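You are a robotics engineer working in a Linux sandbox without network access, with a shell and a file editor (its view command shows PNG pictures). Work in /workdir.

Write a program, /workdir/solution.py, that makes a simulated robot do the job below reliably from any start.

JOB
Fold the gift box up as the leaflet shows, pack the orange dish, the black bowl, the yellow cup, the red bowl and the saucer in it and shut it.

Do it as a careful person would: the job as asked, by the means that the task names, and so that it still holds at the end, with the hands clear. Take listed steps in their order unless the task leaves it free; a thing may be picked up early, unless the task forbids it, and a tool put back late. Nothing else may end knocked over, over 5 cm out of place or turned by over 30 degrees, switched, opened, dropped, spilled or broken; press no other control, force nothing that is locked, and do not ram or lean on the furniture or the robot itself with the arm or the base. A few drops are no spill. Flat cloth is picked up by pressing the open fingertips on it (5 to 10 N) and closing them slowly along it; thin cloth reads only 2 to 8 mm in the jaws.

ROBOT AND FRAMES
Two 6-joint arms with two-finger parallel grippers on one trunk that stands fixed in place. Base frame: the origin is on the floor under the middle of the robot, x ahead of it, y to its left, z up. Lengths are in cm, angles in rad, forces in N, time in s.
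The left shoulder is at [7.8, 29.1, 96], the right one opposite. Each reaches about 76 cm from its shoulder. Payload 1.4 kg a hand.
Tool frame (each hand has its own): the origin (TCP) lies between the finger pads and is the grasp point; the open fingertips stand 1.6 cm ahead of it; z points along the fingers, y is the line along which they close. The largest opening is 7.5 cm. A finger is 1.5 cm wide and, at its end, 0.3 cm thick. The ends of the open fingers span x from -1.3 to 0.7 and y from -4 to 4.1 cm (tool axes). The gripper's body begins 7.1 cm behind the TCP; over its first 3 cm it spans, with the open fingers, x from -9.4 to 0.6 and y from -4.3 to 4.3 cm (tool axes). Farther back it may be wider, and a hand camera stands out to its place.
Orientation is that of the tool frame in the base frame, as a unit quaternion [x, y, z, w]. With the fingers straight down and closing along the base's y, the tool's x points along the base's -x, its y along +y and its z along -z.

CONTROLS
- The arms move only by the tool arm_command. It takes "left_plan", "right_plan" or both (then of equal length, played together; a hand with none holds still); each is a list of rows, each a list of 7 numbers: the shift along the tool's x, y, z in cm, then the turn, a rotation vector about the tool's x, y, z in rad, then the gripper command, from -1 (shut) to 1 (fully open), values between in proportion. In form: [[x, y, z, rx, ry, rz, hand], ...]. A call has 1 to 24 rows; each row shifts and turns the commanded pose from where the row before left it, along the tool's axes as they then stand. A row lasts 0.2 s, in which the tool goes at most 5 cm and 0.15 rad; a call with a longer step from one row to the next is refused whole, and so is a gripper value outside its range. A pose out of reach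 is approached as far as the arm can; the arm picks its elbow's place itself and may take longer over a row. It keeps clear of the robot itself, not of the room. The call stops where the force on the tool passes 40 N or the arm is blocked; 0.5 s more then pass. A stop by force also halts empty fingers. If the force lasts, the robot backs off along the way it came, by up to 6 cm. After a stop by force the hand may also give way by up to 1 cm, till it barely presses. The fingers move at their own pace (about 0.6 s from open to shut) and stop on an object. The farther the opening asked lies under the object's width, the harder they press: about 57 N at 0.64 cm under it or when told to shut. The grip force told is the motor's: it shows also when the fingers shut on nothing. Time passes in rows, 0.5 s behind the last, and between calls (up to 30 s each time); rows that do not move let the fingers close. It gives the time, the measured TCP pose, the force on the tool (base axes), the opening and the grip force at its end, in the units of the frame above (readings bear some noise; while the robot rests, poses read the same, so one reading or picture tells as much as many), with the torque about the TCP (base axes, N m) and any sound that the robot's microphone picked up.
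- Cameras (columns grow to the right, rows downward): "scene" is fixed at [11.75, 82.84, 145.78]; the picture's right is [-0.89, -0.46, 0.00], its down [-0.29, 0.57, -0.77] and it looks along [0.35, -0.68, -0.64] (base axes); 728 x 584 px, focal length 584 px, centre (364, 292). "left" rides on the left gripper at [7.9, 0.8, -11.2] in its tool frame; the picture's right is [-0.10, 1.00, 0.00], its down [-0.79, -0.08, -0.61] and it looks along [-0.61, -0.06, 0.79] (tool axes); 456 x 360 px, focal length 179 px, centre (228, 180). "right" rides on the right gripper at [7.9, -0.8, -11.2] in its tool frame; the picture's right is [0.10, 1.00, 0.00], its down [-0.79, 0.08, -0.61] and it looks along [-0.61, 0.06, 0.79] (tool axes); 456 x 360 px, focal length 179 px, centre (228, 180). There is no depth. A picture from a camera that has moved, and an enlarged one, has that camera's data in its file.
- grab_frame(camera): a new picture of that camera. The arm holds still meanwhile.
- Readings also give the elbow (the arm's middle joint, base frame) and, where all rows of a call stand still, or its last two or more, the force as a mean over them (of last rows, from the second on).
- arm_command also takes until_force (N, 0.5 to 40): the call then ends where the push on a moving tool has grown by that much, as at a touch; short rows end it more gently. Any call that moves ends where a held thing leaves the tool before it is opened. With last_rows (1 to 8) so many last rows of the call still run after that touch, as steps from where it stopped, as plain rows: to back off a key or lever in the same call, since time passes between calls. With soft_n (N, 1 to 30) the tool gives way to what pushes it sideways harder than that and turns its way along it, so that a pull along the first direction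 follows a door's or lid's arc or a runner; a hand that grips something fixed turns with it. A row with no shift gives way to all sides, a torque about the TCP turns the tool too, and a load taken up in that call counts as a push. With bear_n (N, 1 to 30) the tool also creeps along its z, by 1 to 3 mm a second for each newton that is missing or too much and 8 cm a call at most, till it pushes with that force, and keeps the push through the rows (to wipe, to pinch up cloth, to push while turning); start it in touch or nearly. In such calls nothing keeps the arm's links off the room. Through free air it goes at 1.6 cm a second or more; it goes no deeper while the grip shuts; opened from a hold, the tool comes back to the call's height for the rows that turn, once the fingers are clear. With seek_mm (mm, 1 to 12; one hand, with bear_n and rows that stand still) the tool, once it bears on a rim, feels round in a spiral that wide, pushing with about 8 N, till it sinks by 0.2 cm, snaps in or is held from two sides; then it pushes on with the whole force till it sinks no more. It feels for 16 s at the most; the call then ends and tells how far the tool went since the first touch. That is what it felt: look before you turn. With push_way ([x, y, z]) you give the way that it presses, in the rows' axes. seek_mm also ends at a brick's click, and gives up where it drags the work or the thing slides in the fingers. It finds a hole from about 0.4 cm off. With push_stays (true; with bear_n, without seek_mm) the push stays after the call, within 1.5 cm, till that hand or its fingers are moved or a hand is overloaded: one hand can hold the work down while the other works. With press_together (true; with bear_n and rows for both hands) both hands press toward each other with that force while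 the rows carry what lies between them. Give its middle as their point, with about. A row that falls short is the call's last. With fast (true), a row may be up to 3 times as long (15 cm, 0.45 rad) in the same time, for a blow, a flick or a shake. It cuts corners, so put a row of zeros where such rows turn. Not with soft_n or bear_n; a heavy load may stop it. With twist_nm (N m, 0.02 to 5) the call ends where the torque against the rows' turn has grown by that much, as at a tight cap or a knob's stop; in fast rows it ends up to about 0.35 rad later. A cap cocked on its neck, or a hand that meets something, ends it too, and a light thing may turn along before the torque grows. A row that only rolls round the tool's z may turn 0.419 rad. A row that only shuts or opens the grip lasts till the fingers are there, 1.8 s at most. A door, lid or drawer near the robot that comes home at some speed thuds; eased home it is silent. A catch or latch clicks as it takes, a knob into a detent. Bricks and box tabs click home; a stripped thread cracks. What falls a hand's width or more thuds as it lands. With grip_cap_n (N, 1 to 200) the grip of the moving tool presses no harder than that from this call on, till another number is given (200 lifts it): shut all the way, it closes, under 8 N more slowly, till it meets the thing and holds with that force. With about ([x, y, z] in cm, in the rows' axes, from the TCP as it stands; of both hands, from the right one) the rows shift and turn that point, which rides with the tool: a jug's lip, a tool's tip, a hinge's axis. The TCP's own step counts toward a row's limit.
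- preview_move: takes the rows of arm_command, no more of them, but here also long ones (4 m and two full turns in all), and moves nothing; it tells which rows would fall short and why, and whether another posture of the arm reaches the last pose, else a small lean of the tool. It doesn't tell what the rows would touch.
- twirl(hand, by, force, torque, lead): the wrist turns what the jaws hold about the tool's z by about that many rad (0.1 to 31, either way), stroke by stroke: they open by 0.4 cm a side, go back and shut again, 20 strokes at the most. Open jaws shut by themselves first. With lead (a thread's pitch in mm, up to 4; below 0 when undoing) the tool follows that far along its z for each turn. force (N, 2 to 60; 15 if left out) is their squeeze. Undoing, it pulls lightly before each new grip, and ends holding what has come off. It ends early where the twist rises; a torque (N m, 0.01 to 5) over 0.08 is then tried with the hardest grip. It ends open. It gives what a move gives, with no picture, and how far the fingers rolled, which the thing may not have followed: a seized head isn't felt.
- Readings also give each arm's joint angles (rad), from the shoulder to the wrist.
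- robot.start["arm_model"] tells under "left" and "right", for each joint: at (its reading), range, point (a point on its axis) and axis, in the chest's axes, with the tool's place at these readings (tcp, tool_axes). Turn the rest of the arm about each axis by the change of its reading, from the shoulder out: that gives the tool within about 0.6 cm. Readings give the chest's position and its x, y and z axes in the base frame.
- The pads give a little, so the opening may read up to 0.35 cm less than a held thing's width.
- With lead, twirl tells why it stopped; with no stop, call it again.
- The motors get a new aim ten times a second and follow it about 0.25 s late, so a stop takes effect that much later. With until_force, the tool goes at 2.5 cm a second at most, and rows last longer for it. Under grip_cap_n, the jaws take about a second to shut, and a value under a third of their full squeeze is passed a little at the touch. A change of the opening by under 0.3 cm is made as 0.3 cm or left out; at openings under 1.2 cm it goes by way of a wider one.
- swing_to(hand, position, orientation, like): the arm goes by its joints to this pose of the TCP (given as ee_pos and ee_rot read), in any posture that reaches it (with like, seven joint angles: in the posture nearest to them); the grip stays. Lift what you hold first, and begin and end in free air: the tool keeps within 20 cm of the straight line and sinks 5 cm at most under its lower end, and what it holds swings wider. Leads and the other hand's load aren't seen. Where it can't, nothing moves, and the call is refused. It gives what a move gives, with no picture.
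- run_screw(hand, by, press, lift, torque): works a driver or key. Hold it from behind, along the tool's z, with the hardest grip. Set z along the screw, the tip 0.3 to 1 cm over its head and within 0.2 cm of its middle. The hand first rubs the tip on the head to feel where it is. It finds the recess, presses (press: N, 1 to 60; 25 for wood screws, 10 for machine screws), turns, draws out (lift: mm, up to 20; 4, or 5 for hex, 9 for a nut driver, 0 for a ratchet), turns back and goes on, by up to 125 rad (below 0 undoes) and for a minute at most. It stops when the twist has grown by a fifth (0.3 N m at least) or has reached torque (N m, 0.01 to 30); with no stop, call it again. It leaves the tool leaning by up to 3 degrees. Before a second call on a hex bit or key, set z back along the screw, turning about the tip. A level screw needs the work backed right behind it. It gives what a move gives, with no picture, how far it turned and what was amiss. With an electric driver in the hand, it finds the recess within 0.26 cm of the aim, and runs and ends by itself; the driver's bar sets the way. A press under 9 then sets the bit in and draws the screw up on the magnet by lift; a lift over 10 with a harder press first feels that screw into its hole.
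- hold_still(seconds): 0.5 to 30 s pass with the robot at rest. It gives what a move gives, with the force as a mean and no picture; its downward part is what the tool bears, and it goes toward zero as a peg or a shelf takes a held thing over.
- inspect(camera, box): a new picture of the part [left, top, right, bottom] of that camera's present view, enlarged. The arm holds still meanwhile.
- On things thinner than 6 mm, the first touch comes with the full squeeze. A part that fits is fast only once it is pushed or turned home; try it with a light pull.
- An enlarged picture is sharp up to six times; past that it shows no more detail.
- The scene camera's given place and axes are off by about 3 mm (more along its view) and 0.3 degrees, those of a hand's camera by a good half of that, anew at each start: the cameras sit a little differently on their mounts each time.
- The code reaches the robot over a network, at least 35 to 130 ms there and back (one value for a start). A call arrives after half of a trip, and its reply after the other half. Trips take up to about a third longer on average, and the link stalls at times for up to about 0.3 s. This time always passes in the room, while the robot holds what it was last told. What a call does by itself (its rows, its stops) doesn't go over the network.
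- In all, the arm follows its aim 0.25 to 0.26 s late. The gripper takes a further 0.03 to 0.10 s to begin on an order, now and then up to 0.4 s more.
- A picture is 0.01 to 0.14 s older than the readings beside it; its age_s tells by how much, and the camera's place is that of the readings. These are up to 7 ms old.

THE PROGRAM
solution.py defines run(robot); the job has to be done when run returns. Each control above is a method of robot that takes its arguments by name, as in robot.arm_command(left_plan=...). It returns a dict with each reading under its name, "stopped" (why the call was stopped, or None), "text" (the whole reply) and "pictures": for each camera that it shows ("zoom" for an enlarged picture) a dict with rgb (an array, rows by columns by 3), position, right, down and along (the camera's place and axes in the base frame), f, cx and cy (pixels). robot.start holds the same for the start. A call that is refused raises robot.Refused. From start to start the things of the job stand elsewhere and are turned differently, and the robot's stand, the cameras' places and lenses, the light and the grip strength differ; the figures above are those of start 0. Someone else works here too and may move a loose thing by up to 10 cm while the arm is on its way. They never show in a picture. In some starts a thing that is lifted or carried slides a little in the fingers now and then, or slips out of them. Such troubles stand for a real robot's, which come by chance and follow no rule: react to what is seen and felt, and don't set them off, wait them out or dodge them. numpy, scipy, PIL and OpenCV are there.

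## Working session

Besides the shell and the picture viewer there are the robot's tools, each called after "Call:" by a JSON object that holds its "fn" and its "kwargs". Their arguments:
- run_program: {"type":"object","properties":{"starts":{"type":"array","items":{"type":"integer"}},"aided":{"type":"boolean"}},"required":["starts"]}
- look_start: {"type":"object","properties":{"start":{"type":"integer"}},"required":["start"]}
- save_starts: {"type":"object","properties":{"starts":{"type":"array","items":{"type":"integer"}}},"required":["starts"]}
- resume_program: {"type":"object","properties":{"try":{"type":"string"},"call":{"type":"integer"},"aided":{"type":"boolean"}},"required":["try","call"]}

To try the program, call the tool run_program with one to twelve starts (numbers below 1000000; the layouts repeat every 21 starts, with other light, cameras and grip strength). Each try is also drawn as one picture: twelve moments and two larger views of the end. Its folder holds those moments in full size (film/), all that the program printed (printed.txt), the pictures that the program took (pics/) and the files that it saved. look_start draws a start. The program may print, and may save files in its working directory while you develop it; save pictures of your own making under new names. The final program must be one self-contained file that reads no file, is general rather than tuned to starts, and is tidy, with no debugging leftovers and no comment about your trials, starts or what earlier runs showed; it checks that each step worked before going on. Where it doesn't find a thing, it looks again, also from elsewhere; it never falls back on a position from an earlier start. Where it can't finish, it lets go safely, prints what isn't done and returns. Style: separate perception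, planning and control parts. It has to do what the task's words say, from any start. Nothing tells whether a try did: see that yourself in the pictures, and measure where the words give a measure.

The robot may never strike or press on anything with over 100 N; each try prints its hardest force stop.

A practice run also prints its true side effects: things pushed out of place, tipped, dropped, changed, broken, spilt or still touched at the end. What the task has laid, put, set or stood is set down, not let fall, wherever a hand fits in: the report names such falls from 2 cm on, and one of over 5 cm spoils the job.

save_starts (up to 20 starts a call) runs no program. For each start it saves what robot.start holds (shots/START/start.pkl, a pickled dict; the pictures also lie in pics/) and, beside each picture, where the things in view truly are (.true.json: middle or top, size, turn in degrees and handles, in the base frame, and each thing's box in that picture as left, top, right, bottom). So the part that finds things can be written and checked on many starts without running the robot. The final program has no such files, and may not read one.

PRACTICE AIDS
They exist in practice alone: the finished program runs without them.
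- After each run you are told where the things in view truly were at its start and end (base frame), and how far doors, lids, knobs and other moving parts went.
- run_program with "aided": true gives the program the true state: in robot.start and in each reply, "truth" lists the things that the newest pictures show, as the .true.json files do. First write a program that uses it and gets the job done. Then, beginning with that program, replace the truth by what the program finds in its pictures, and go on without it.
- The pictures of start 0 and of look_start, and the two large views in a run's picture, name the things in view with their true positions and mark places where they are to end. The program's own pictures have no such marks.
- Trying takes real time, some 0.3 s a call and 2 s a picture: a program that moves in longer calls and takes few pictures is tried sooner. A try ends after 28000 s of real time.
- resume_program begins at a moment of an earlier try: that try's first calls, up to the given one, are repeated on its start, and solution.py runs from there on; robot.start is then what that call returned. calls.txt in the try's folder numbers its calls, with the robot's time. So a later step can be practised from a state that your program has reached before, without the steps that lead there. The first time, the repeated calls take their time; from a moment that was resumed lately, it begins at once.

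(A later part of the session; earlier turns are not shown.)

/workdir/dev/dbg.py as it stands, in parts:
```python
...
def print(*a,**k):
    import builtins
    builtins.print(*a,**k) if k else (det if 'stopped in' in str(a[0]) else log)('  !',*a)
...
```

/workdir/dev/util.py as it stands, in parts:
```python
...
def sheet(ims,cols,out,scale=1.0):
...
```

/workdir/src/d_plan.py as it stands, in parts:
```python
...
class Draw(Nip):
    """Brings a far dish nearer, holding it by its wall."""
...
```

Call:
{"fn": "run_program", "kwargs": {"starts": [100,101,102,103,104,105,106,107,108,109,110,111], "aided": false}}

```text
start 100: the program ran to its end; ended at 1797 s after 760 calls; force stops 0; side effects: none; picture: runs/090_start100/film.png
truly, at the start (base frame, cm): gift box middle [41.8, -14.6, 74.1], turned -4.0 degrees; orange dish middle [28.5, -40.2, 74.9], turned -94.0 degrees; gift box inside top [41.8, -14.5, 74.3], turned -4.0 degrees; black bowl middle [37.1, -46.5, 75.0], turned -145.0 degrees; yellow cup middle [53.4, -38.6, 75.1], turned 91.0 degrees; red bowl middle [23.5, 6.7, 75.0], turned -155.0 degrees; saucer middle [53.0, 27.8, 74.8], turned 16.0 degrees; gift box left back ear middle [31.8, -2.8, 74.1], turned to 0.0 degrees (shut 90.0, open 0.0); gift box left front ear middle [30.5, -25.2, 74.1], turned to -0.0 degrees (shut 90.0, open 0.0); gift box inner wall middle [40.8, -31.6, 74.1], turned to -0.0 degrees (shut 90.0, open 0.0); gift box wall top middle [41.0, -28.7, 74.1], turned to -0.0 degrees (shut 90.0, open 0.0); gift box front wall middle [41.1, -25.9, 74.1], turned to -0.0 degrees (shut 90.0, open 0.0); gift box left lid wing middle [33.5, 8.2, 74.1], turned to 0.0 degrees (shut 90.0, open 0.0); gift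 box left side middle [31.1, -14.0, 74.1], turned to -0.0 degrees (shut 90.0, open 0.0); gift box back wall middle [42.5, -3.4, 74.1], turned to -0.0 degrees (shut 90.0, open 0.0); gift box lid middle [43.2, 7.2, 74.1], turned to 0.0 degrees (shut 90.0, open 0.0)
truly, at the end (base frame, cm): gift box middle [37.8, -7.7, 74.1], turned -9.0 degrees; orange dish middle [34.3, -5.3, 75.2], turned -168.0 degrees; gift box inside top [37.9, -7.6, 74.3], turned -9.0 degrees; black bowl middle [40.8, -12.4, 75.3], turned -12.0 degrees; yellow cup middle [32.8, -11.7, 75.4], turned 108.0 degrees; red bowl middle [42.4, -6.6, 75.3], turned -159.0 degrees; saucer middle [36.9, -9.6, 75.1], turned -75.0 degrees; gift box wall top middle [36.6, -16.0, 79.2], turned to 94.8 degrees (shut 90.0, open 0.0); gift box front wall middle [36.5, -16.3, 76.7], turned to 89.5 degrees (shut 90.0, open 0.0); gift box lid flap middle [36.7, -15.2, 77.4], turned to 87.9 degrees (shut 90.0, open 0.0); gift box inner wall middle [36.6, -15.6, 76.7], turned to 84.4 degrees (shut 90.0, open 0.0); gift box lid middle [38.0, -7.0, 79.4], turned to 91.6 degrees (shut 90.0, open 0.0); gift box left lid wing middle [30.6, -6.3, 77.4], turned to 99.8 degrees (shut 90.0, open 0.0); gift box left side middle [29.8, -6.5, 76.7], turned to 89.8 degrees (shut 90.0, open 0.0)
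truly, parts that move: gift box left back ear turns from 90 (shut) to 0 (open) degrees: 0 at the start, -23.6 to 147.2 on the way, 90 at the end; gift box left front ear turns from 90 (shut) to 0 (open) degrees: -0 at the start, -23.3 to 147 on the way, 89.6 at the end; gift box inner wall turns from 90 (shut) to 0 (open) degrees: -0 at the start, -0.3 to 99.6 on the way, 84.4 at the end; gift box wall top turns from 90 (shut) to 0 (open) degrees: -0 at the start, -0 to 100.8 on the way, 94.8 at the end; gift box front wall turns from 90 (shut) to 0 (open) degrees: -0 at the start, -0.3 to 90.5 on the way, 89.5 at the end; gift box left lid wing turns from 90 (shut) to 0 (open) degrees: 0 at the start, 0 to 169.1 on the way, 99.8 at the end; gift box left side turns from 90 (shut) to 0 (open) degrees: -0 at the start, -0 to 146.5 on the way, 89.8 at the end; gift box back wall turns from 90 (shut) to 0 (open) degrees: -0 at the start, -0.3 to 91.2 on the way, 90.5 at the end
the red bowl can't be moved
the red bowl can't be moved
the red bowl can't be moved
pack the yellow cup: the yellow cup isn't where it was
shut the lid: the orange dish has got into the lid's way
nudge the yellow cup: the yellow cup has got into the lid's way
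nudge the yellow cup: the red bowl has got into the lid's way
The box is folded, packed and shut.

start 101: the program ran to its end; ended at 1420 s after 621 calls; force stops 0; side effects: none; picture: runs/090_start101/film.png
truly, at the start (base frame, cm): gift box middle [50.0, -9.0, 74.1], turned -16.0 degrees; orange dish middle [50.1, -37.1, 74.9], turned 125.0 degrees; gift box inside top [50.1, -8.8, 74.3], turned -16.0 degrees; black bowl middle [33.1, -26.4, 75.0], turned -53.0 degrees; yellow cup middle [35.6, -45.6, 75.1], turned 33.0 degrees; red bowl middle [45.7, 41.7, 75.0], turned 123.0 degrees; saucer middle [47.7, 28.5, 74.8], turned 4.0 degrees; gift box left front ear middle [36.6, -16.7, 74.1], turned to -0.0 degrees (shut 90.0, open 0.0); gift box left side middle [39.7, -5.9, 74.1], turned to -0.0 degrees (shut 90.0, open 0.0); gift box inner wall middle [45.2, -25.2, 74.1], turned to -0.0 degrees (shut 90.0, open 0.0); gift box wall top middle [46.0, -22.5, 74.1], turned to -0.0 degrees (shut 90.0, open 0.0); gift box front wall middle [46.8, -19.7, 74.1], turned to -0.0 degrees (shut 90.0, open 0.0); gift box left back ear middle [42.9, 4.8, 74.1], turned to 0.0 degrees (shut 90.0, open 0.0); gift box right front ear middle [57.1, -22.8, 74.1], turned to -0.0 degrees (shut 90.0, open 0.0); gift box left lid wing middle [47.0, 15.1, 74.1], turned to 0.0 degrees (shut 90.0, open 0.0); gift box back wall middle [53.2, 1.8, 74.1], turned to -0.0 degrees (shut 90.0, open 0.0)
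truly, at the end (base frame, cm): gift box middle [40.6, 0.3, 74.1], turned 0.0 degrees; orange dish middle [36.9, 4.9, 75.2], turned 80.0 degrees; gift box inside top [40.6, 0.5, 74.3], turned 0.0 degrees; black bowl middle [37.0, -3.8, 75.3], turned -54.0 degrees; yellow cup middle [44.0, -3.6, 75.4], turned 168.0 degrees; gift box left back ear middle [35.4, 8.7, 76.7], turned to 89.4 degrees (shut 90.0, open 0.0); gift box wall top middle [40.6, -8.1, 79.3], turned to 87.2 degrees (shut 90.0, open 0.0); gift box left front ear middle [35.3, -8.0, 76.7], turned to 89.6 degrees (shut 90.0, open 0.0); gift box back wall middle [40.7, 9.1, 76.7], turned to 87.5 degrees (shut 90.0, open 0.0); gift box front wall middle [40.6, -8.4, 76.7], turned to 89.4 degrees (shut 90.0, open 0.0)
truly, parts that move: gift box left front ear turns from 90 (shut) to 0 (open) degrees: -0 at the start, -15.4 to 147.4 on the way, 89.6 at the end; gift box left side turns from 90 (shut) to 0 (open) degrees: -0 at the start, -0 to 143.5 on the way, 89.3 at the end; gift box inner wall turns from 90 (shut) to 0 (open) degrees: -0 at the start, -0 to 108 on the way, 92 at the end; gift box wall top turns from 90 (shut) to 0 (open) degrees: -0 at the start, -0 to 105.6 on the way, 87.2 at the end; gift box front wall turns from 90 (shut) to 0 (open) degrees: -0 at the start, -0.2 to 90.5 on the way, 89.4 at the end; gift box left back ear turns from 90 (shut) to 0 (open) degrees: 0 at the start, -15.9 to 146.6 on the way, 89.4 at the end; gift box right front ear turns from 90 (shut) to 0 (open) degrees: -0 at the start, -17.1 to 146.2 on the way, 89.6 at the end; gift box left lid wing turns from 90 (shut) to 0 (open) degrees: 0 at the start, 0 to 168.3 on the way, 99.3 at the end
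The box is folded, packed and shut.

start 102: the program ran to its end; ended at 1538 s after 676 calls; force stops 0; side effects: none; picture: runs/090_start102/film.png
truly, at the start (base frame, cm): gift box middle [51.8, 2.6, 74.1], turned 25.0 degrees; orange dish middle [36.8, -24.2, 74.9], turned -56.0 degrees; gift box inside top [51.7, 2.7, 74.3], turned 25.0 degrees; black bowl middle [47.6, -36.3, 75.0], turned -155.0 degrees; yellow cup middle [69.4, -21.4, 75.1], turned 77.0 degrees; red bowl middle [44.4, 44.8, 75.0], turned -105.0 degrees; saucer middle [52.5, 40.9, 74.8], turned -20.0 degrees; gift box left lid wing middle [33.6, 18.6, 74.1], turned to 0.0 degrees (shut 90.0, open 0.0); gift box lid middle [42.5, 22.4, 74.1], turned to 0.0 degrees (shut 90.0, open 0.0); gift box left back ear middle [37.3, 8.1, 74.1], turned to 0.0 degrees (shut 90.0, open 0.0); gift box back wall middle [47.0, 12.7, 74.1], turned to -0.0 degrees (shut 90.0, open 0.0); gift box lid flap middle [38.1, 31.7, 74.1], turned to 0.0 degrees (shut 90.0, open 0.0); gift box right lid wing middle [51.1, 26.8, 74.1], turned to 0.0 degrees (shut 90.0, open 0.0); gift box left side middle [42.1, -2.0, 74.1], turned to -0.0 degrees (shut 90.0, open 0.0); gift box right back ear middle [56.7, 17.2, 74.1], turned to 0.0 degrees (shut 90.0, open 0.0); gift box right side middle [61.5, 7.1, 74.1], turned to -0.0 degrees (shut 90.0, open 0.0)
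truly, at the end (base frame, cm): gift box middle [43.7, 1.2, 74.1], turned 1.0 degrees; orange dish middle [40.1, 5.9, 75.2], turned -99.0 degrees; gift box inside top [43.7, 1.4, 74.3], turned 1.0 degrees; black bowl middle [47.5, -2.8, 75.3], turned -29.0 degrees; yellow cup middle [39.8, -3.1, 75.4], turned -168.0 degrees; red bowl middle [46.9, 6.4, 75.3], turned 121.0 degrees; saucer middle [43.7, 1.2, 75.1], turned -109.0 degrees; gift box left back ear middle [38.3, 9.5, 76.7], turned to 89.4 degrees (shut 90.0, open 0.0); gift box back wall middle [43.6, 10.0, 76.7], turned to 87.5 degrees (shut 90.0, open 0.0)
truly, parts that move: gift box left lid wing turns from 90 (shut) to 0 (open) degrees: 0 at the start, 0 to 167.6 on the way, 99.5 at the end; gift box lid turns from 90 (shut) to 0 (open) degrees: 0 at the start, -1 to 91.8 on the way, 91.7 at the end; gift box left back ear turns from 90 (shut) to 0 (open) degrees: 0 at the start, -4.4 to 146.7 on the way, 89.4 at the end; gift box back wall turns from 90 (shut) to 0 (open) degrees: -0 at the start, -5.1 to 90.6 on the way, 87.5 at the end; gift box lid flap turns from 90 (shut) to 0 (open) degrees: 0 at the start, 0 to 131.5 on the way, 87.9 at the end; gift box right lid wing turns from 90 (shut) to 0 (open) degrees: 0 at the start, 0 to 166.3 on the way, 97.4 at the end; gift box left side turns from 90 (shut) to 0 (open) degrees: -0 at the start, -0 to 136.7 on the way, 89.6 at the end; gift box right back ear turns from 90 (shut) to 0 (open) degrees: 0 at the start, -10 to 144.4 on the way, 85.1 at the end
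draw the yellow cup: the yellow cup isn't in the hand
draw the yellow cup: the yellow cup can't be seen from close by
The box is folded, packed and shut.

start 103: the program ran to its end; ended at 1470 s after 645 calls; force stops 1, the hardest at 40 N; side effects: none; picture: runs/090_start103/film.png
truly, at the start (base frame, cm): gift box middle [45.2, -1.8, 74.1], turned -13.0 degrees; orange dish middle [45.8, -41.7, 74.9], turned 12.0 degrees; gift box inside top [45.2, -1.7, 74.3], turned -13.0 degrees; black bowl middle [33.7, -37.7, 75.0], turned 100.0 degrees; yellow cup middle [58.1, -26.2, 75.1], turned -155.0 degrees; red bowl middle [54.4, 43.5, 75.0], turned 47.0 degrees; saucer middle [68.8, 35.5, 74.8], turned -156.0 degrees; gift box inner wall middle [41.4, -18.4, 74.1], turned to -0.0 degrees (shut 90.0, open 0.0); gift box wall top middle [42.1, -15.6, 74.1], turned to -0.0 degrees (shut 90.0, open 0.0); gift box left front ear middle [32.3, -10.4, 74.1], turned to -0.0 degrees (shut 90.0, open 0.0); gift box front wall middle [42.7, -12.8, 74.1], turned to -0.0 degrees (shut 90.0, open 0.0); gift box right front ear middle [53.1, -15.2, 74.1], turned to -0.0 degrees (shut 90.0, open 0.0); gift box left side middle [34.7, 0.5, 74.1], turned to -0.0 degrees (shut 90.0, open 0.0); gift box left back ear middle [37.2, 11.4, 74.1], turned to 0.0 degrees (shut 90.0, open 0.0); gift box left lid wing middle [40.7, 22.0, 74.1], turned to 0.0 degrees (shut 90.0, open 0.0); gift box right side middle [55.6, -4.2, 74.1], turned to -0.0 degrees (shut 90.0, open 0.0)
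truly, at the end (base frame, cm): gift box middle [43.4, 0.0, 74.1], turned 1.0 degrees; orange dish middle [39.4, 4.6, 75.2], turned -31.0 degrees; gift box inside top [43.4, 0.2, 74.3], turned 1.0 degrees; black bowl middle [46.9, -4.2, 75.3], turned -122.0 degrees; yellow cup middle [47.3, 5.5, 75.4], turned -85.0 degrees; red bowl middle [39.5, -4.2, 75.3], turned -30.0 degrees; saucer middle [42.9, 0.9, 75.1], turned -169.0 degrees; gift box left front ear middle [38.4, -8.4, 76.7], turned to 89.6 degrees (shut 90.0, open 0.0); gift box left back ear middle [37.9, 8.2, 76.7], turned to 89.4 degrees (shut 90.0, open 0.0); gift box wall top middle [43.6, -8.3, 79.3], turned to 86.6 degrees (shut 90.0, open 0.0)
truly, parts that move: gift box inner wall turns from 90 (shut) to 0 (open) degrees: -0 at the start, -2.7 to 108.6 on the way, 92.6 at the end; gift box wall top turns from 90 (shut) to 0 (open) degrees: -0 at the start, -0 to 104.5 on the way, 86.6 at the end; gift box left front ear turns from 90 (shut) to 0 (open) degrees: -0 at the start, -13.3 to 147.9 on the way, 89.6 at the end; gift box front wall turns from 90 (shut) to 0 (open) degrees: -0 at the start, -0.2 to 90.5 on the way, 89.4 at the end; gift box right front ear turns from 90 (shut) to 0 (open) degrees: -0 at the start, -18.7 to 146.7 on the way, 89.6 at the end; gift box left side turns from 90 (shut) to 0 (open) degrees: -0 at the start, -0 to 142.6 on the way, 89.6 at the end; gift box left back ear turns from 90 (shut) to 0 (open) degrees: 0 at the start, -13.5 to 146.7 on the way, 89.4 at the end; gift box left lid wing turns from 90 (shut) to 0 (open) degrees: 0 at the start, 0 to 162.4 on the way, 95.6 at the end
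prise the near wing: stopped in row 2 (left hand): the force on the tool passed its limit at 40 N (the readings are from after the stop); the commanded pose is now the measured one
The box is folded, packed and shut.

start 104: the program ran to its end; ended at 1665 s after 726 calls; force stops 1, the hardest at 40 N; side effects: none; picture: runs/090_start104/film.png
truly, at the start (base frame, cm): gift box middle [46.8, -17.4, 74.1], turned -2.0 degrees; orange dish middle [75.3, -35.7, 74.9], turned 9.0 degrees; gift box inside top [46.8, -17.2, 74.3], turned -2.0 degrees; black bowl middle [34.2, -36.4, 75.0], turned -179.0 degrees; yellow cup middle [52.1, -46.9, 75.1], turned -98.0 degrees; red bowl middle [36.0, 28.9, 75.0], turned 97.0 degrees; saucer middle [49.0, 27.6, 74.8], turned 159.0 degrees; gift box left lid wing middle [38.0, 5.2, 74.1], turned to 0.0 degrees (shut 90.0, open 0.0); gift box left back ear middle [36.5, -5.8, 74.1], turned to 0.0 degrees (shut 90.0, open 0.0); gift box left front ear middle [35.6, -28.2, 74.1], turned to -0.0 degrees (shut 90.0, open 0.0); gift box left side middle [36.1, -17.0, 74.1], turned to -0.0 degrees (shut 90.0, open 0.0); gift box front wall middle [46.3, -28.6, 74.1], turned to -0.0 degrees (shut 90.0, open 0.0); gift box wall top middle [46.2, -31.5, 74.1], turned to -0.0 degrees (shut 90.0, open 0.0); gift box inner wall middle [46.1, -34.4, 74.1], turned to -0.0 degrees (shut 90.0, open 0.0); gift box lid middle [47.7, 4.5, 74.1], turned to 0.0 degrees (shut 90.0, open 0.0); gift box back wall middle [47.2, -6.2, 74.1], turned to -0.0 degrees (shut 90.0, open 0.0)
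truly, at the end (base frame, cm): gift box middle [43.8, -0.6, 74.1], turned 1.0 degrees; orange dish middle [40.2, 4.3, 75.2], turned 117.0 degrees; gift box inside top [43.8, -0.5, 74.3], turned 1.0 degrees; saucer middle [44.3, 0.0, 75.1], turned 131.0 degrees; gift box left front ear middle [38.6, -9.0, 76.7], turned to 89.6 degrees (shut 90.0, open 0.0); gift box wall top middle [43.9, -9.0, 79.3], turned to 87.2 degrees (shut 90.0, open 0.0)
truly, parts that move: gift box left lid wing turns from 90 (shut) to 0 (open) degrees: 0 at the start, 0 to 168.3 on the way, 99.4 at the end; gift box left back ear turns from 90 (shut) to 0 (open) degrees: 0 at the start, -14.1 to 146.9 on the way, 89.4 at the end; gift box left front ear turns from 90 (shut) to 0 (open) degrees: -0 at the start, -13.8 to 146.9 on the way, 89.6 at the end; gift box left side turns from 90 (shut) to 0 (open) degrees: -0 at the start, -0.1 to 142.8 on the way, 89.6 at the end; gift box front wall turns from 90 (shut) to 0 (open) degrees: -0 at the start, -0.2 to 90.5 on the way, 89.4 at the end; gift box wall top turns from 90 (shut) to 0 (open) degrees: -0 at the start, -0.1 to 97.1 on the way, 87.2 at the end; gift box inner wall turns from 90 (shut) to 0 (open) degrees: -0 at the start, -0.1 to 104.3 on the way, 92 at the end; gift box lid turns from 90 (shut) to 0 (open) degrees: 0 at the start, -1 to 92 on the way, 91.9 at the end
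prise the near wing: stopped in row 3 (left hand): the force on the tool passed its limit at 40 N (the readings are from after the stop); the commanded pose is now the measured one
The box is folded, packed and shut.

start 105: the program ran to its end; ended at 1471 s after 659 calls; force stops 0; side effects: none; picture: runs/090_start105/film.png
truly, at the start (base frame, cm): gift box middle [51.2, 4.3, 74.1], turned 8.0 degrees; orange dish middle [56.5, -29.2, 74.9], turned -166.0 degrees; gift box inside top [51.2, 4.5, 74.3], turned 8.0 degrees; black bowl middle [36.7, -19.3, 75.0], turned -70.0 degrees; yellow cup middle [68.0, -25.7, 75.1], turned -158.0 degrees; red bowl middle [47.4, 53.7, 75.0], turned -51.0 degrees; saucer middle [54.1, 42.8, 74.8], turned 88.0 degrees; gift box lid flap middle [46.9, 36.2, 74.1], turned to 0.0 degrees (shut 90.0, open 0.0); gift box left lid wing middle [38.6, 25.0, 74.1], turned to 0.0 degrees (shut 90.0, open 0.0); gift box lid middle [48.2, 26.0, 74.1], turned to 0.0 degrees (shut 90.0, open 0.0)
truly, at the end (base frame, cm): gift box middle [47.0, -0.6, 74.1], turned -1.0 degrees; gift box inside top [47.0, -0.4, 74.3], turned -1.0 degrees; gift box left back ear middle [41.8, 7.8, 76.7], turned to 89.4 degrees (shut 90.0, open 0.0)
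truly, parts that move: gift box lid flap turns from 90 (shut) to 0 (open) degrees: 0 at the start, 0 to 130.1 on the way, 87.7 at the end; gift box left lid wing turns from 90 (shut) to 0 (open) degrees: 0 at the start, 0 to 165.1 on the way, 97.6 at the end; gift box lid turns from 90 (shut) to 0 (open) degrees: 0 at the start, -1 to 92 on the way, 92 at the end; gift box left back ear turns from 90 (shut) to 0 (open) degrees: 0 at the start, -26.8 to 146.9 on the way, 89.4 at the end; gift box right lid wing turns from 90 (shut) to 0 (open) degrees: 0 at the start, 0 to 166.4 on the way, 98.6 at the end; gift box back wall turns from 90 (shut) to 0 (open) degrees: -0 at the start, -3 to 90.5 on the way, 90.5 at the end; gift box inner wall turns from 90 (shut) to 0 (open) degrees: -0 at the start, -2.5 to 109.8 on the way, 92.8 at the end; gift box left front ear turns from 90 (shut) to 0 (open) degrees: -0 at the start, -26.5 to 147 on the way, 89.6 at the end
pack the red bowl: the red bowl isn't where it was
The box is folded, packed and shut.

start 106: the program ran to its end; ended at 1463 s after 616 calls; force stops 0; side effects: none; picture: runs/090_start106/film.png
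truly, at the start (base frame, cm): gift box middle [46.9, 8.1, 74.1], turned -1.0 degrees; orange dish middle [35.5, -24.7, 74.9], turned -146.0 degrees; gift box inside top [46.9, 8.3, 74.3], turned -1.0 degrees; black bowl middle [45.4, -35.2, 75.0], turned -136.0 degrees; yellow cup middle [57.2, -21.9, 75.1], turned -5.0 degrees; red bowl middle [43.4, 53.2, 75.0], turned -4.0 degrees; saucer middle [29.4, 41.1, 74.8], turned 9.0 degrees; gift box left back ear middle [36.4, 19.6, 74.1], turned to 0.0 degrees (shut 90.0, open 0.0); gift box left front ear middle [35.9, -2.9, 74.1], turned to -0.0 degrees (shut 90.0, open 0.0); gift box left side middle [36.2, 8.4, 74.1], turned to -0.0 degrees (shut 90.0, open 0.0); gift box back wall middle [47.1, 19.4, 74.1], turned to -0.0 degrees (shut 90.0, open 0.0); gift box left lid wing middle [37.7, 30.6, 74.1], turned to 0.0 degrees (shut 90.0, open 0.0); gift box inner wall middle [46.5, -8.8, 74.1], turned to -0.0 degrees (shut 90.0, open 0.0); gift box wall top middle [46.6, -6.0, 74.1], turned to -0.0 degrees (shut 90.0, open 0.0); gift box front wall middle [46.6, -3.1, 74.1], turned to -0.0 degrees (shut 90.0, open 0.0); gift box lid middle [47.4, 30.1, 74.1], turned to 0.0 degrees (shut 90.0, open 0.0)
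truly, at the end (base frame, cm): gift box middle [40.8, -0.3, 74.1], turned 0.0 degrees; orange dish middle [36.9, 4.3, 75.2], turned -179.0 degrees; gift box inside top [40.8, -0.1, 74.3], turned 0.0 degrees; black bowl middle [44.7, -4.4, 75.3], turned 8.0 degrees; yellow cup middle [37.6, -4.0, 75.4], turned -86.0 degrees; red bowl middle [44.2, 4.8, 75.3], turned -146.0 degrees; saucer middle [40.8, 0.1, 75.1], turned -125.0 degrees; gift box wall top middle [40.8, -8.6, 79.3], turned to 86.6 degrees (shut 90.0, open 0.0); gift box left front ear middle [35.6, -8.6, 76.7], turned to 89.6 degrees (shut 90.0, open 0.0); gift box left back ear middle [35.4, 8.0, 76.7], turned to 89.4 degrees (shut 90.0, open 0.0); gift box front wall middle [40.8, -9.0, 76.7], turned to 89.4 degrees (shut 90.0, open 0.0); gift box back wall middle [40.7, 8.5, 76.7], turned to 87.5 degrees (shut 90.0, open 0.0); gift box inner wall middle [40.8, -8.2, 76.8], turned to 92.6 degrees (shut 90.0, open 0.0); gift box lid flap middle [40.8, -7.8, 77.4], turned to 87.9 degrees (shut 90.0, open 0.0)
truly, parts that move: gift box left back ear turns from 90 (shut) to 0 (open) degrees: 0 at the start, -16.3 to 146.5 on the way, 89.4 at the end; gift box left front ear turns from 90 (shut) to 0 (open) degrees: -0 at the start, -16 to 147 on the way, 89.6 at the end; gift box left side turns from 90 (shut) to 0 (open) degrees: -0 at the start, -0 to 143.6 on the way, 89.5 at the end; gift box back wall turns from 90 (shut) to 0 (open) degrees: -0 at the start, -4.5 to 89.7 on the way, 87.5 at the end; gift box left lid wing turns from 90 (shut) to 0 (open) degrees: 0 at the start, 0 to 166.7 on the way, 98.4 at the end; gift box inner wall turns from 90 (shut) to 0 (open) degrees: -0 at the start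, -0.8 to 98.5 on the way, 92.6 at the end; gift box wall top turns from 90 (shut) to 0 (open) degrees: -0 at the start, -0.1 to 96.6 on the way, 86.6 at the end; gift box front wall turns from 90 (shut) to 0 (open) degrees: -0 at the start, -0.3 to 90.5 on the way, 89.4 at the end
pack the yellow cup: the yellow cup can't be seen from close by
pack the yellow cup: the yellow cup isn't where it was
The box is folded, packed and shut.

start 107: the program ran to its end; ended at 1476 s after 661 calls; force stops 0; side effects: none; picture: runs/090_start107/film.png
truly, at the start (base frame, cm): gift box middle [39.8, -2.5, 74.1], turned -11.0 degrees; orange dish middle [46.9, -36.1, 74.9], turned -170.0 degrees; gift box inside top [39.8, -2.3, 74.3], turned -11.0 degrees; black bowl middle [63.8, -36.8, 75.0], turned 124.0 degrees; yellow cup middle [27.1, -25.5, 75.1], turned 179.0 degrees; red bowl middle [28.5, 29.6, 75.0], turned -149.0 degrees; saucer middle [35.8, 41.3, 74.8], turned -178.0 degrees; gift box left back ear middle [31.4, 10.6, 74.1], turned to 0.0 degrees (shut 90.0, open 0.0); gift box wall top middle [37.1, -16.3, 74.1], turned to -0.0 degrees (shut 90.0, open 0.0); gift box inner wall middle [36.6, -19.1, 74.1], turned to -0.0 degrees (shut 90.0, open 0.0); gift box front wall middle [37.7, -13.5, 74.1], turned to -0.0 degrees (shut 90.0, open 0.0); gift box left front ear middle [27.2, -11.5, 74.1], turned to -0.0 degrees (shut 90.0, open 0.0); gift box back wall middle [42.0, 8.6, 74.1], turned to -0.0 degrees (shut 90.0, open 0.0); gift box left lid wing middle [34.6, 21.2, 74.1], turned to 0.0 degrees (shut 90.0, open 0.0); gift box left side middle [29.3, -0.4, 74.1], turned to -0.0 degrees (shut 90.0, open 0.0); gift box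 right front ear middle [48.2, -15.5, 74.1], turned to -0.0 degrees (shut 90.0, open 0.0)
truly, at the end (base frame, cm): gift box middle [37.2, -3.7, 74.1], turned -11.0 degrees; orange dish middle [34.7, 1.5, 75.2], turned 144.0 degrees; gift box inside top [37.2, -3.5, 74.3], turned -11.0 degrees; black bowl middle [39.8, -7.9, 75.3], turned 109.0 degrees; yellow cup middle [33.0, -6.5, 75.4], turned 167.0 degrees; gift box wall top middle [35.6, -11.9, 79.3], turned to 85.3 degrees (shut 90.0, open 0.0); gift box front wall middle [35.5, -12.2, 76.7], turned to 89.5 degrees (shut 90.0, open 0.0); gift box left front ear middle [30.4, -10.8, 76.7], turned to 89.6 degrees (shut 90.0, open 0.0); gift box inner wall middle [35.6, -11.5, 76.8], turned to 93.9 degrees (shut 90.0, open 0.0); gift box lid flap middle [35.7, -11.1, 77.3], turned to 87.8 degrees (shut 90.0, open 0.0)
truly, parts that move: gift box left back ear turns from 90 (shut) to 0 (open) degrees: 0 at the start, -19.3 to 147.3 on the way, 85.7 at the end; gift box wall top turns from 90 (shut) to 0 (open) degrees: -0 at the start, -0 to 101.2 on the way, 85.3 at the end; gift box inner wall turns from 90 (shut) to 0 (open) degrees: -0 at the start, -0 to 109.8 on the way, 93.9 at the end; gift box front wall turns from 90 (shut) to 0 (open) degrees: -0 at the start, -0.2 to 90.5 on the way, 89.5 at the end; gift box left front ear turns from 90 (shut) to 0 (open) degrees: -0 at the start, -19 to 147.8 on the way, 89.6 at the end; gift box back wall turns from 90 (shut) to 0 (open) degrees: -0 at the start, -0.3 to 87 on the way, 87 at the end; gift box left lid wing turns from 90 (shut) to 0 (open) degrees: 0 at the start, -0.2 to 163.7 on the way, 96.5 at the end; gift box left side turns from 90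 (shut) to 0 (open) degrees: -0 at the start, -0 to 144.9 on the way, 89.6 at the end
slide the box: the black bowl isn't where it was
pack the saucer: the saucer isn't where it was
The box is folded, packed and shut.

start 108: the program ran to its end; ended at 1671 s after 748 calls; force stops 1, the hardest at 40 N; side effects: none; picture: runs/090_start108/film.png
truly, at the start (base frame, cm): gift box middle [51.2, -5.4, 74.1], turned 6.0 degrees; orange dish middle [52.8, -40.8, 74.9], turned -31.0 degrees; gift box inside top [51.1, -5.3, 74.3], turned 6.0 degrees; black bowl middle [50.3, -32.0, 75.0], turned -169.0 degrees; yellow cup middle [30.9, -13.8, 75.1], turned 87.0 degrees; red bowl middle [32.6, 15.7, 75.0], turned 92.0 degrees; saucer middle [62.0, 33.7, 74.8], turned 16.0 degrees; gift box left back ear middle [39.4, 4.7, 74.1], turned to 0.0 degrees (shut 90.0, open 0.0); gift box left lid wing middle [39.4, 15.8, 74.1], turned to 0.0 degrees (shut 90.0, open 0.0); gift box left side middle [40.5, -6.5, 74.1], turned to -0.0 degrees (shut 90.0, open 0.0); gift box back wall middle [50.1, 5.7, 74.1], turned to -0.0 degrees (shut 90.0, open 0.0); gift box lid middle [49.0, 16.4, 74.1], turned to 0.0 degrees (shut 90.0, open 0.0); gift box lid flap middle [48.0, 26.6, 74.1], turned to 0.0 degrees (shut 90.0, open 0.0); gift box right lid wing middle [58.6, 17.7, 74.1], turned to 0.0 degrees (shut 90.0, open 0.0); gift box left front ear middle [41.6, -17.7, 74.1], turned to -0.0 degrees (shut 90.0, open 0.0); gift box right back ear middle [60.7, 6.7, 74.1], turned to 0.0 degrees (shut 90.0, open 0.0)
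truly, at the end (base frame, cm): gift box middle [43.7, -0.8, 74.1], turned 0.0 degrees; gift box inside top [43.7, -0.6, 74.3], turned 0.0 degrees; black bowl middle [47.2, -4.4, 75.3], turned -32.0 degrees; saucer middle [43.5, 0.0, 75.1], turned -74.0 degrees; gift box left front ear middle [38.5, -9.2, 76.7], turned to 89.6 degrees (shut 90.0, open 0.0); gift box wall top middle [43.7, -9.2, 79.3], turned to 83.9 degrees (shut 90.0, open 0.0); gift box left back ear middle [38.3, 7.5, 76.7], turned to 89.4 degrees (shut 90.0, open 0.0); gift box front wall middle [43.7, -9.5, 76.7], turned to 89.5 degrees (shut 90.0, open 0.0)
truly, parts that move: gift box left back ear turns from 90 (shut) to 0 (open) degrees: 0 at the start, -7.8 to 147.2 on the way, 89.4 at the end; gift box left lid wing turns from 90 (shut) to 0 (open) degrees: 0 at the start, 0 to 159.3 on the way, 93.7 at the end; gift box left side turns from 90 (shut) to 0 (open) degrees: -0 at the start, -0 to 139.9 on the way, 89.6 at the end; gift box back wall turns from 90 (shut) to 0 (open) degrees: -0 at the start, -1.8 to 89.9 on the way, 89.9 at the end; gift box lid turns from 90 (shut) to 0 (open) degrees: 0 at the start, -0.9 to 93.2 on the way, 91.9 at the end; gift box lid flap turns from 90 (shut) to 0 (open) degrees: 0 at the start, 0 to 129.9 on the way, 87.7 at the end; gift box right lid wing turns from 90 (shut) to 0 (open) degrees: 0 at the start, 0 to 165.2 on the way, 97.5 at the end; gift box left front ear turns from 90 (shut) to 0 (open) degrees: -0 at the start, -7.5 to 147.8 on the way, 89.6 at the end
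prise the near side: stopped in row 5 (right hand): the force on the tool passed its limit at 40 N (the readings are from after the stop); the commanded pose is now the measured one
The box is folded, packed and shut.

start 109: the program ran to its end; ended at 1631 s after 708 calls; force stops 1, the hardest at 40 N; side effects: none; picture: runs/090_start109/film.png
truly, at the start (base frame, cm): gift box middle [44.7, -2.4, 74.1], turned -14.0 degrees; orange dish middle [52.4, -34.6, 74.9], turned -89.0 degrees; gift box inside top [44.8, -2.3, 74.3], turned -14.0 degrees; black bowl middle [60.9, -31.2, 75.0], turned 56.0 degrees; yellow cup middle [39.5, -29.2, 75.1], turned -43.0 degrees; red bowl middle [43.8, 39.5, 75.0], turned -51.0 degrees; saucer middle [34.6, 34.2, 74.8], turned -95.0 degrees; gift box left back ear middle [37.0, 11.0, 74.1], turned to 0.0 degrees (shut 90.0, open 0.0); gift box left lid wing middle [40.7, 21.5, 74.1], turned to 0.0 degrees (shut 90.0, open 0.0); gift box left side middle [34.3, 0.2, 74.1], turned to -0.0 degrees (shut 90.0, open 0.0); gift box back wall middle [47.4, 8.5, 74.1], turned to -0.0 degrees (shut 90.0, open 0.0); gift box lid middle [50.0, 18.8, 74.1], turned to 0.0 degrees (shut 90.0, open 0.0); gift box left front ear middle [31.6, -10.8, 74.1], turned to -0.0 degrees (shut 90.0, open 0.0); gift box lid flap middle [52.5, 28.8, 74.1], turned to 0.0 degrees (shut 90.0, open 0.0); gift box right back ear middle [57.8, 5.8, 74.1], turned to 0.0 degrees (shut 90.0, open 0.0); gift box right lid wing middle [59.5, 16.8, 74.1], turned to 0.0 degrees (shut 90.0, open 0.0)
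truly, at the end (base frame, cm): gift box middle [41.0, -4.0, 74.1], turned 0.0 degrees; orange dish middle [37.5, 0.7, 75.2], turned -179.0 degrees; gift box inside top [41.0, -3.8, 74.3], turned 0.0 degrees; black bowl middle [44.4, -8.2, 75.3], turned 131.0 degrees; yellow cup middle [37.1, -7.7, 75.4], turned 1.0 degrees; red bowl middle [44.6, 1.2, 75.3], turned 176.0 degrees; saucer middle [41.2, -3.7, 75.1], turned 176.0 degrees; gift box left front ear middle [35.7, -12.3, 76.7], turned to 89.6 degrees (shut 90.0, open 0.0); gift box wall top middle [41.0, -12.3, 79.3], turned to 86.1 degrees (shut 90.0, open 0.0); gift box front wall middle [41.0, -12.7, 76.7], turned to 89.4 degrees (shut 90.0, open 0.0); gift box inner wall middle [41.0, -12.0, 76.8], turned to 93.0 degrees (shut 90.0, open 0.0); gift box lid flap middle [41.0, -11.5, 77.3], turned to 87.7 degrees (shut 90.0, open 0.0)
truly, parts that move: gift box left back ear turns from 90 (shut) to 0 (open) degrees: 0 at the start, -11.4 to 147 on the way, 85.6 at the end; gift box left lid wing turns from 90 (shut) to 0 (open) degrees: 0 at the start, 0 to 160.2 on the way, 94 at the end; gift box left side turns from 90 (shut) to 0 (open) degrees: -0 at the start, -0 to 141.6 on the way, 89.6 at the end; gift box back wall turns from 90 (shut) to 0 (open) degrees: -0 at the start, -3.4 to 37.3 on the way, 37.2 at the end; gift box lid turns from 90 (shut) to 0 (open) degrees: 0 at the start, -1.3 to 92.3 on the way, 91.9 at the end; gift box left front ear turns from 90 (shut) to 0 (open) degrees: -0 at the start, -11.2 to 147 on the way, 89.6 at the end; gift box lid flap turns from 90 (shut) to 0 (open) degrees: 0 at the start, 0 to 131 on the way, 87.7 at the end; gift box right back ear turns from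 90 (shut) to 0 (open) degrees: 0 at the start, -8.4 to 146.1 on the way, 85.7 at the end
bend the near wing: stopped in row 2 (left hand): the force on the tool passed its limit at 40 N (the readings are from after the stop); the commanded pose is now the measured one
The box is folded, packed and shut.

start 110: the program ran to its end; ended at 1866 s after 798 calls; force stops 2, the hardest at 40 N; side effects: none; picture: runs/090_start110/film.png
truly, at the start (base frame, cm): gift box middle [29.5, -4.0, 74.1], turned 22.0 degrees; orange dish middle [48.4, -44.5, 74.9], turned 110.0 degrees; gift box inside top [29.4, -3.9, 74.3], turned 22.0 degrees; black bowl middle [39.1, -26.2, 75.0], turned 80.0 degrees; yellow cup middle [58.6, -30.3, 75.1], turned 22.0 degrees; red bowl middle [28.2, 33.3, 75.0], turned 31.0 degrees; saucer middle [47.9, 40.2, 74.8], turned 143.0 degrees; gift box inner wall middle [35.9, -19.7, 74.1], turned to -0.0 degrees (shut 90.0, open 0.0); gift box wall top middle [34.9, -17.1, 74.1], turned to -0.0 degrees (shut 90.0, open 0.0); gift box front wall middle [33.8, -14.4, 74.1], turned to -0.0 degrees (shut 90.0, open 0.0); gift box left front ear middle [23.9, -18.5, 74.1], turned to -0.0 degrees (shut 90.0, open 0.0); gift box back wall middle [25.2, 6.4, 74.1], turned to -0.0 degrees (shut 90.0, open 0.0); gift box right front ear middle [43.7, -10.4, 74.1], turned to -0.0 degrees (shut 90.0, open 0.0); gift box right back ear middle [35.2, 10.4, 74.1], turned to 0.0 degrees (shut 90.0, open 0.0); gift box lid middle [21.2, 16.3, 74.1], turned to -0.0 degrees (shut 90.0, open 0.0); gift box left back ear middle [15.4, 2.2, 74.1], turned to 0.0 degrees (shut 90.0, open 0.0)
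truly, at the end (base frame, cm): gift box middle [34.9, 4.4, 74.1], turned 0.0 degrees; orange dish middle [31.3, 8.8, 75.2], turned 63.0 degrees; gift box inside top [34.9, 4.5, 74.3], turned 0.0 degrees; black bowl middle [31.7, 0.5, 75.3], turned 123.0 degrees; yellow cup middle [38.8, 8.9, 75.4], turned 91.0 degrees; red bowl middle [38.7, 0.5, 75.3], turned -90.0 degrees; saucer middle [35.3, 5.2, 75.1], turned -98.0 degrees; gift box left back ear middle [29.7, 12.7, 76.7], turned to 89.4 degrees (shut 90.0, open 0.0); gift box back wall middle [35.0, 13.1, 76.7], turned to 87.5 degrees (shut 90.0, open 0.0)
truly, parts that move: gift box inner wall turns from 90 (shut) to 0 (open) degrees: -0 at the start, -0.1 to 110 on the way, 93.2 at the end; gift box wall top turns from 90 (shut) to 0 (open) degrees: -0 at the start, -0 to 96.5 on the way, 86 at the end; gift box front wall turns from 90 (shut) to 0 (open) degrees: -0 at the start, -0.2 to 90.5 on the way, 89.5 at the end; gift box left front ear turns from 90 (shut) to 0 (open) degrees: -0 at the start, -8 to 146.7 on the way, 89.6 at the end; gift box back wall turns from 90 (shut) to 0 (open) degrees: -0 at the start, -3 to 90.5 on the way, 87.5 at the end; gift box right front ear turns from 90 (shut) to 0 (open) degrees: -0 at the start, -6.4 to 146.2 on the way, 89.6 at the end; gift box right back ear turns from 90 (shut) to 0 (open) degrees: 0 at the start, -6.4 to 145.8 on the way, 89.4 at the end; gift box lid turns from 90 (shut) to 0 (open) degrees: -0 at the start, -5.5 to 92.6 on the way, 92.3 at the end
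flatten the near side: stopped in row 22 (right hand): the force on the tool passed its limit at 40 N (the readings are from after the stop); the commanded pose is now the measured one
prise the near wing: a move fell short
prise the near wing: a move fell short
bend the near wing: stopped in row 2 (left hand): the force on the tool passed its limit at 40 N (the readings are from after the stop); the commanded pose is now the measured one
push the lid: a move fell short
backing off: the left hand can't reach [36. 38. 98.]
backing off: a move fell short
The box is folded, packed and shut.

start 111: the program ran to its end; ended at 1513 s after 673 calls; force stops 1, the hardest at 40 N; side effects: none; picture: runs/090_start111/film.png
truly, at the start (base frame, cm): gift box middle [49.6, -12.3, 74.1], turned 6.0 degrees; orange dish middle [48.2, -51.4, 74.9], turned 179.0 degrees; gift box inside top [49.6, -12.2, 74.3], turned 6.0 degrees; black bowl middle [56.9, -45.1, 75.0], turned 69.0 degrees; yellow cup middle [36.5, -35.9, 75.1], turned 105.0 degrees; red bowl middle [28.5, 8.3, 75.0], turned -114.0 degrees; saucer middle [48.0, 30.5, 74.8], turned 84.0 degrees; gift box left back ear middle [37.8, -2.4, 74.1], turned to 0.0 degrees (shut 90.0, open 0.0); gift box left lid wing middle [37.6, 8.7, 74.1], turned to 0.0 degrees (shut 90.0, open 0.0); gift box left side middle [39.0, -13.5, 74.1], turned to -0.0 degrees (shut 90.0, open 0.0); gift box back wall middle [48.4, -1.2, 74.1], turned to -0.0 degrees (shut 90.0, open 0.0); gift box lid middle [47.3, 9.5, 74.1], turned to 0.0 degrees (shut 90.0, open 0.0); gift box lid flap middle [46.2, 19.6, 74.1], turned to 0.0 degrees (shut 90.0, open 0.0); gift box left front ear middle [40.2, -24.7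, 74.1], turned to -0.0 degrees (shut 90.0, open 0.0); gift box right lid wing middle [56.9, 10.8, 74.1], turned to 0.0 degrees (shut 90.0, open 0.0); gift box right back ear middle [59.1, -0.1, 74.1], turned to 0.0 degrees (shut 90.0, open 0.0)
truly, at the end (base frame, cm): gift box middle [44.2, -0.7, 74.1], turned 0.0 degrees; orange dish middle [41.3, 4.8, 75.2], turned 84.0 degrees; gift box inside top [44.2, -0.5, 74.3], turned 0.0 degrees; black bowl middle [40.5, -5.4, 75.3], turned 119.0 degrees; yellow cup middle [48.0, -5.8, 75.4], turned -121.0 degrees; red bowl middle [48.8, 3.9, 75.3], turned -162.0 degrees; saucer middle [44.7, -0.3, 75.1], turned -38.0 degrees; gift box left front ear middle [39.0, -9.0, 76.7], turned to 89.6 degrees (shut 90.0, open 0.0); gift box wall top middle [44.2, -9.0, 79.2], turned to 91.3 degrees (shut 90.0, open 0.0); gift box front wall middle [44.2, -9.4, 76.7], turned to 89.4 degrees (shut 90.0, open 0.0)
truly, parts that move: gift box left back ear turns from 90 (shut) to 0 (open) degrees: 0 at the start, -12.2 to 146.1 on the way, 89.4 at the end; gift box left lid wing turns from 90 (shut) to 0 (open) degrees: 0 at the start, 0 to 158.9 on the way, 93.6 at the end; gift box left side turns from 90 (shut) to 0 (open) degrees: -0 at the start, -0 to 142 on the way, 89.6 at the end; gift box back wall turns from 90 (shut) to 0 (open) degrees: -0 at the start, -6 to 90.1 on the way, 90.1 at the end; gift box lid turns from 90 (shut) to 0 (open) degrees: 0 at the start, -1.1 to 92.5 on the way, 92 at the end; gift box lid flap turns from 90 (shut) to 0 (open) degrees: 0 at the start, 0 to 134.1 on the way, 87.6 at the end; gift box left front ear turns from 90 (shut) to 0 (open) degrees: -0 at the start, -12 to 146.1 on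 the way, 89.6 at the end; gift box right lid wing turns from 90 (shut) to 0 (open) degrees: 0 at the start, 0 to 165 on the way, 97.5 at the end
bend the near wing: stopped in row 2 (left hand): the force on the tool passed its limit at 40 N (the readings are from after the stop); the commanded pose is now the measured one
pack the black bowl: the black bowl isn't where it was
The box is folded, packed and shut.
```

```bash
cd /workdir && ls runs/090_start101 runs/090_start101/film && ls runs/090_start101/pics | tail -30 && python3 -c "
from PIL import Image
print(Image.open('runs/090_start101/film.png').size)" && cat dev/util.py
```

```text
runs/090_start101:
calls.txt
film
film.png
pics
printed.txt
solution.py

runs/090_start101/film:
00_0s.png
01_64s.png
02_114s.png
03_163s.png
04_228s.png
05_329s.png
06_512s.png
07_704s.png
08_919s.png
09_1081s.png
10_1265s.png
11_1420s.png
595_right.json
595_right.png
601_right.json
601_right.png
606_left.json
606_left.png
610_left.json
610_left.png
612_left.json
612_left.png
619_left.json
619_left.png
625_left.json
625_left.png
628_left.json
628_left.png
631_left.json
631_left.png
633_left.json
633_left.png
639_left.json
639_left.png
647_left.json
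647_left.png
651_right.json
651_right.png
655_left.json
655_left.png
675_left.json
675_left.png
(1280, 1000)
import json,glob,os,numpy as np,cv2
from PIL import Image
np.set_printoptions(precision=2, suppress=True, linewidth=200)
def last(): return sorted(glob.glob('/workdir/runs/*'))[-1]
def run(n): return glob.glob(f'/workdir/runs/{n:03d}_*')[0]
def load(path):
    c=json.load(open(path[:-4]+'.json'))
    c={k:(np.array(v) if isinstance(v,list) else v) for k,v in c.items()}
    c['rgb']=np.array(Image.open(path).convert('RGB'))
    return c
def proj(c,P):
    d=np.asarray(P,float)-c['position']
    z=d@c['along']
    return np.stack([c['cx']+c['f']*(d@c['right'])/z,c['cy']+c['f']*(d@c['down'])/z],-1)
def sheet(ims,cols,out,scale=1.0):
    ims=[Image.open(i).convert('RGB') if isinstance(i,str) else (Image.fromarray(i) if isinstance(i,np.ndarray) else i) for i in ims]
    w=int(max(i.width for i in ims)*scale);h=int(max(i.height for i in ims)*scale)
    W=Image.new('RGB',(w*cols,h*((len(ims)+cols-1)//cols)))
    for k,im in enumerate(ims):
        s=min(w/im.width,h/im.height)
        W.paste(im.resize((int(im.width*s),int(im.height*s)),Image.LANCZOS),((k%cols)*w,(k//cols)*h))
    W.save(out)
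```

View /workdir/runs/090_start100/film.png

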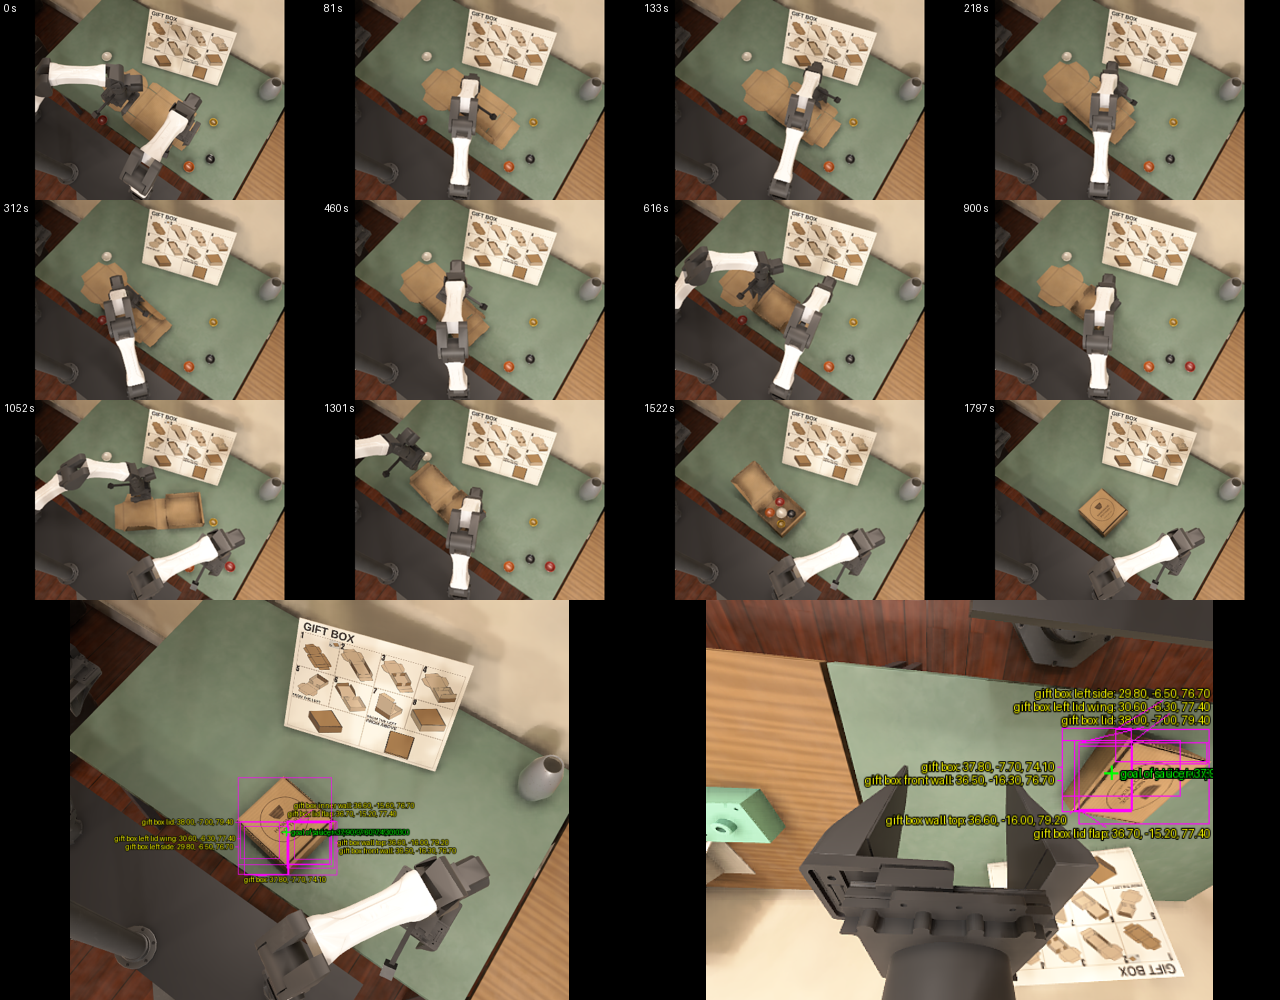

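```bash
cd /workdir && cat > tmp/endsheet.py <<'E'
import sys,glob,json,re
sys.path.insert(0,'/workdir/dev')
from util import *
from PIL import ImageDraw
n=int(sys.argv[1])
ims=[]
for d in sorted(glob.glob(f'/workdir/runs/{n:03d}_*'),key=lambda d:int(d.split('start')[1])):
    im=Image.open(sorted(glob.glob(d+'/film/*.png'))[-1]).convert('RGB')
    ImageDraw.Draw(im).text((5,5),d.split('start')[1],fill=(255,255,0),font_size=30)
    ims.append(im)
print(ims[0].size)
sheet(ims,4,f'/workdir/tmp/end{n}.png',0.62)
E
python3 tmp/endsheet.py 90; tail -60 runs/090_start101/calls.txt | cut -c1-150
```

```text
(640, 400)
562 1280.3 s arm_command
563 1285.8 s arm_command
564 1289.8 s arm_command
565 1289.9 s grab_frame
566 1291.9 s arm_command
567 1292.7 s arm_command
568 1295.3 s arm_command
569 1297.5 s arm_command
570 1299.9 s arm_command
571 1300.0 s grab_frame
572 1306.8 s arm_command
573 1311.7 s arm_command
574 1311.8 s grab_frame
575 1313.0 s arm_command
576 1314.0 s arm_command
577 1314.1 s grab_frame
578 1316.6 s arm_command
579 1316.7 s grab_frame
580 1318.0 s arm_command
581 1320.0 s arm_command
582 1321.6 s arm_command
583 1327.1 s arm_command
584 1328.6 s arm_command
585 1328.7 s grab_frame
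586 1330.7 s arm_command
587 1331.5 s arm_command
588 1332.3 s arm_command
589 1334.9 s arm_command
590 1337.0 s arm_command
591 1339.5 s arm_command
592 1339.6 s grab_frame
593 1346.4 s arm_command
594 1347.1 s arm_command
595 1351.2 s arm_command
596 1351.2 s grab_frame
597 1353.7 s arm_command
598 1355.7 s arm_command
599 1359.0 s arm_command
600 1359.0 s grab_frame
601 1361.8 s arm_command
602 1362.6 s arm_command
603 1368.0 s arm_command
604 1369.4 s arm_command
605 1373.4 s arm_command
606 1376.8 s arm_command
607 1378.0 s arm_command
608 1380.8 s arm_command
609 1382.2 s arm_command
610 1383.5 s arm_command
611 1385.3 s arm_command
612 1386.4 s arm_command
613 1389.8 s arm_command
614 1391.2 s arm_command
615 1392.5 s arm_command
616 1397.1 s hold_still
617 1399.9 s arm_command
618 1408.4 s hold_still
619 1408.5 s grab_frame
620 1416.9 s arm_command
621 1419.9 s arm_command
```

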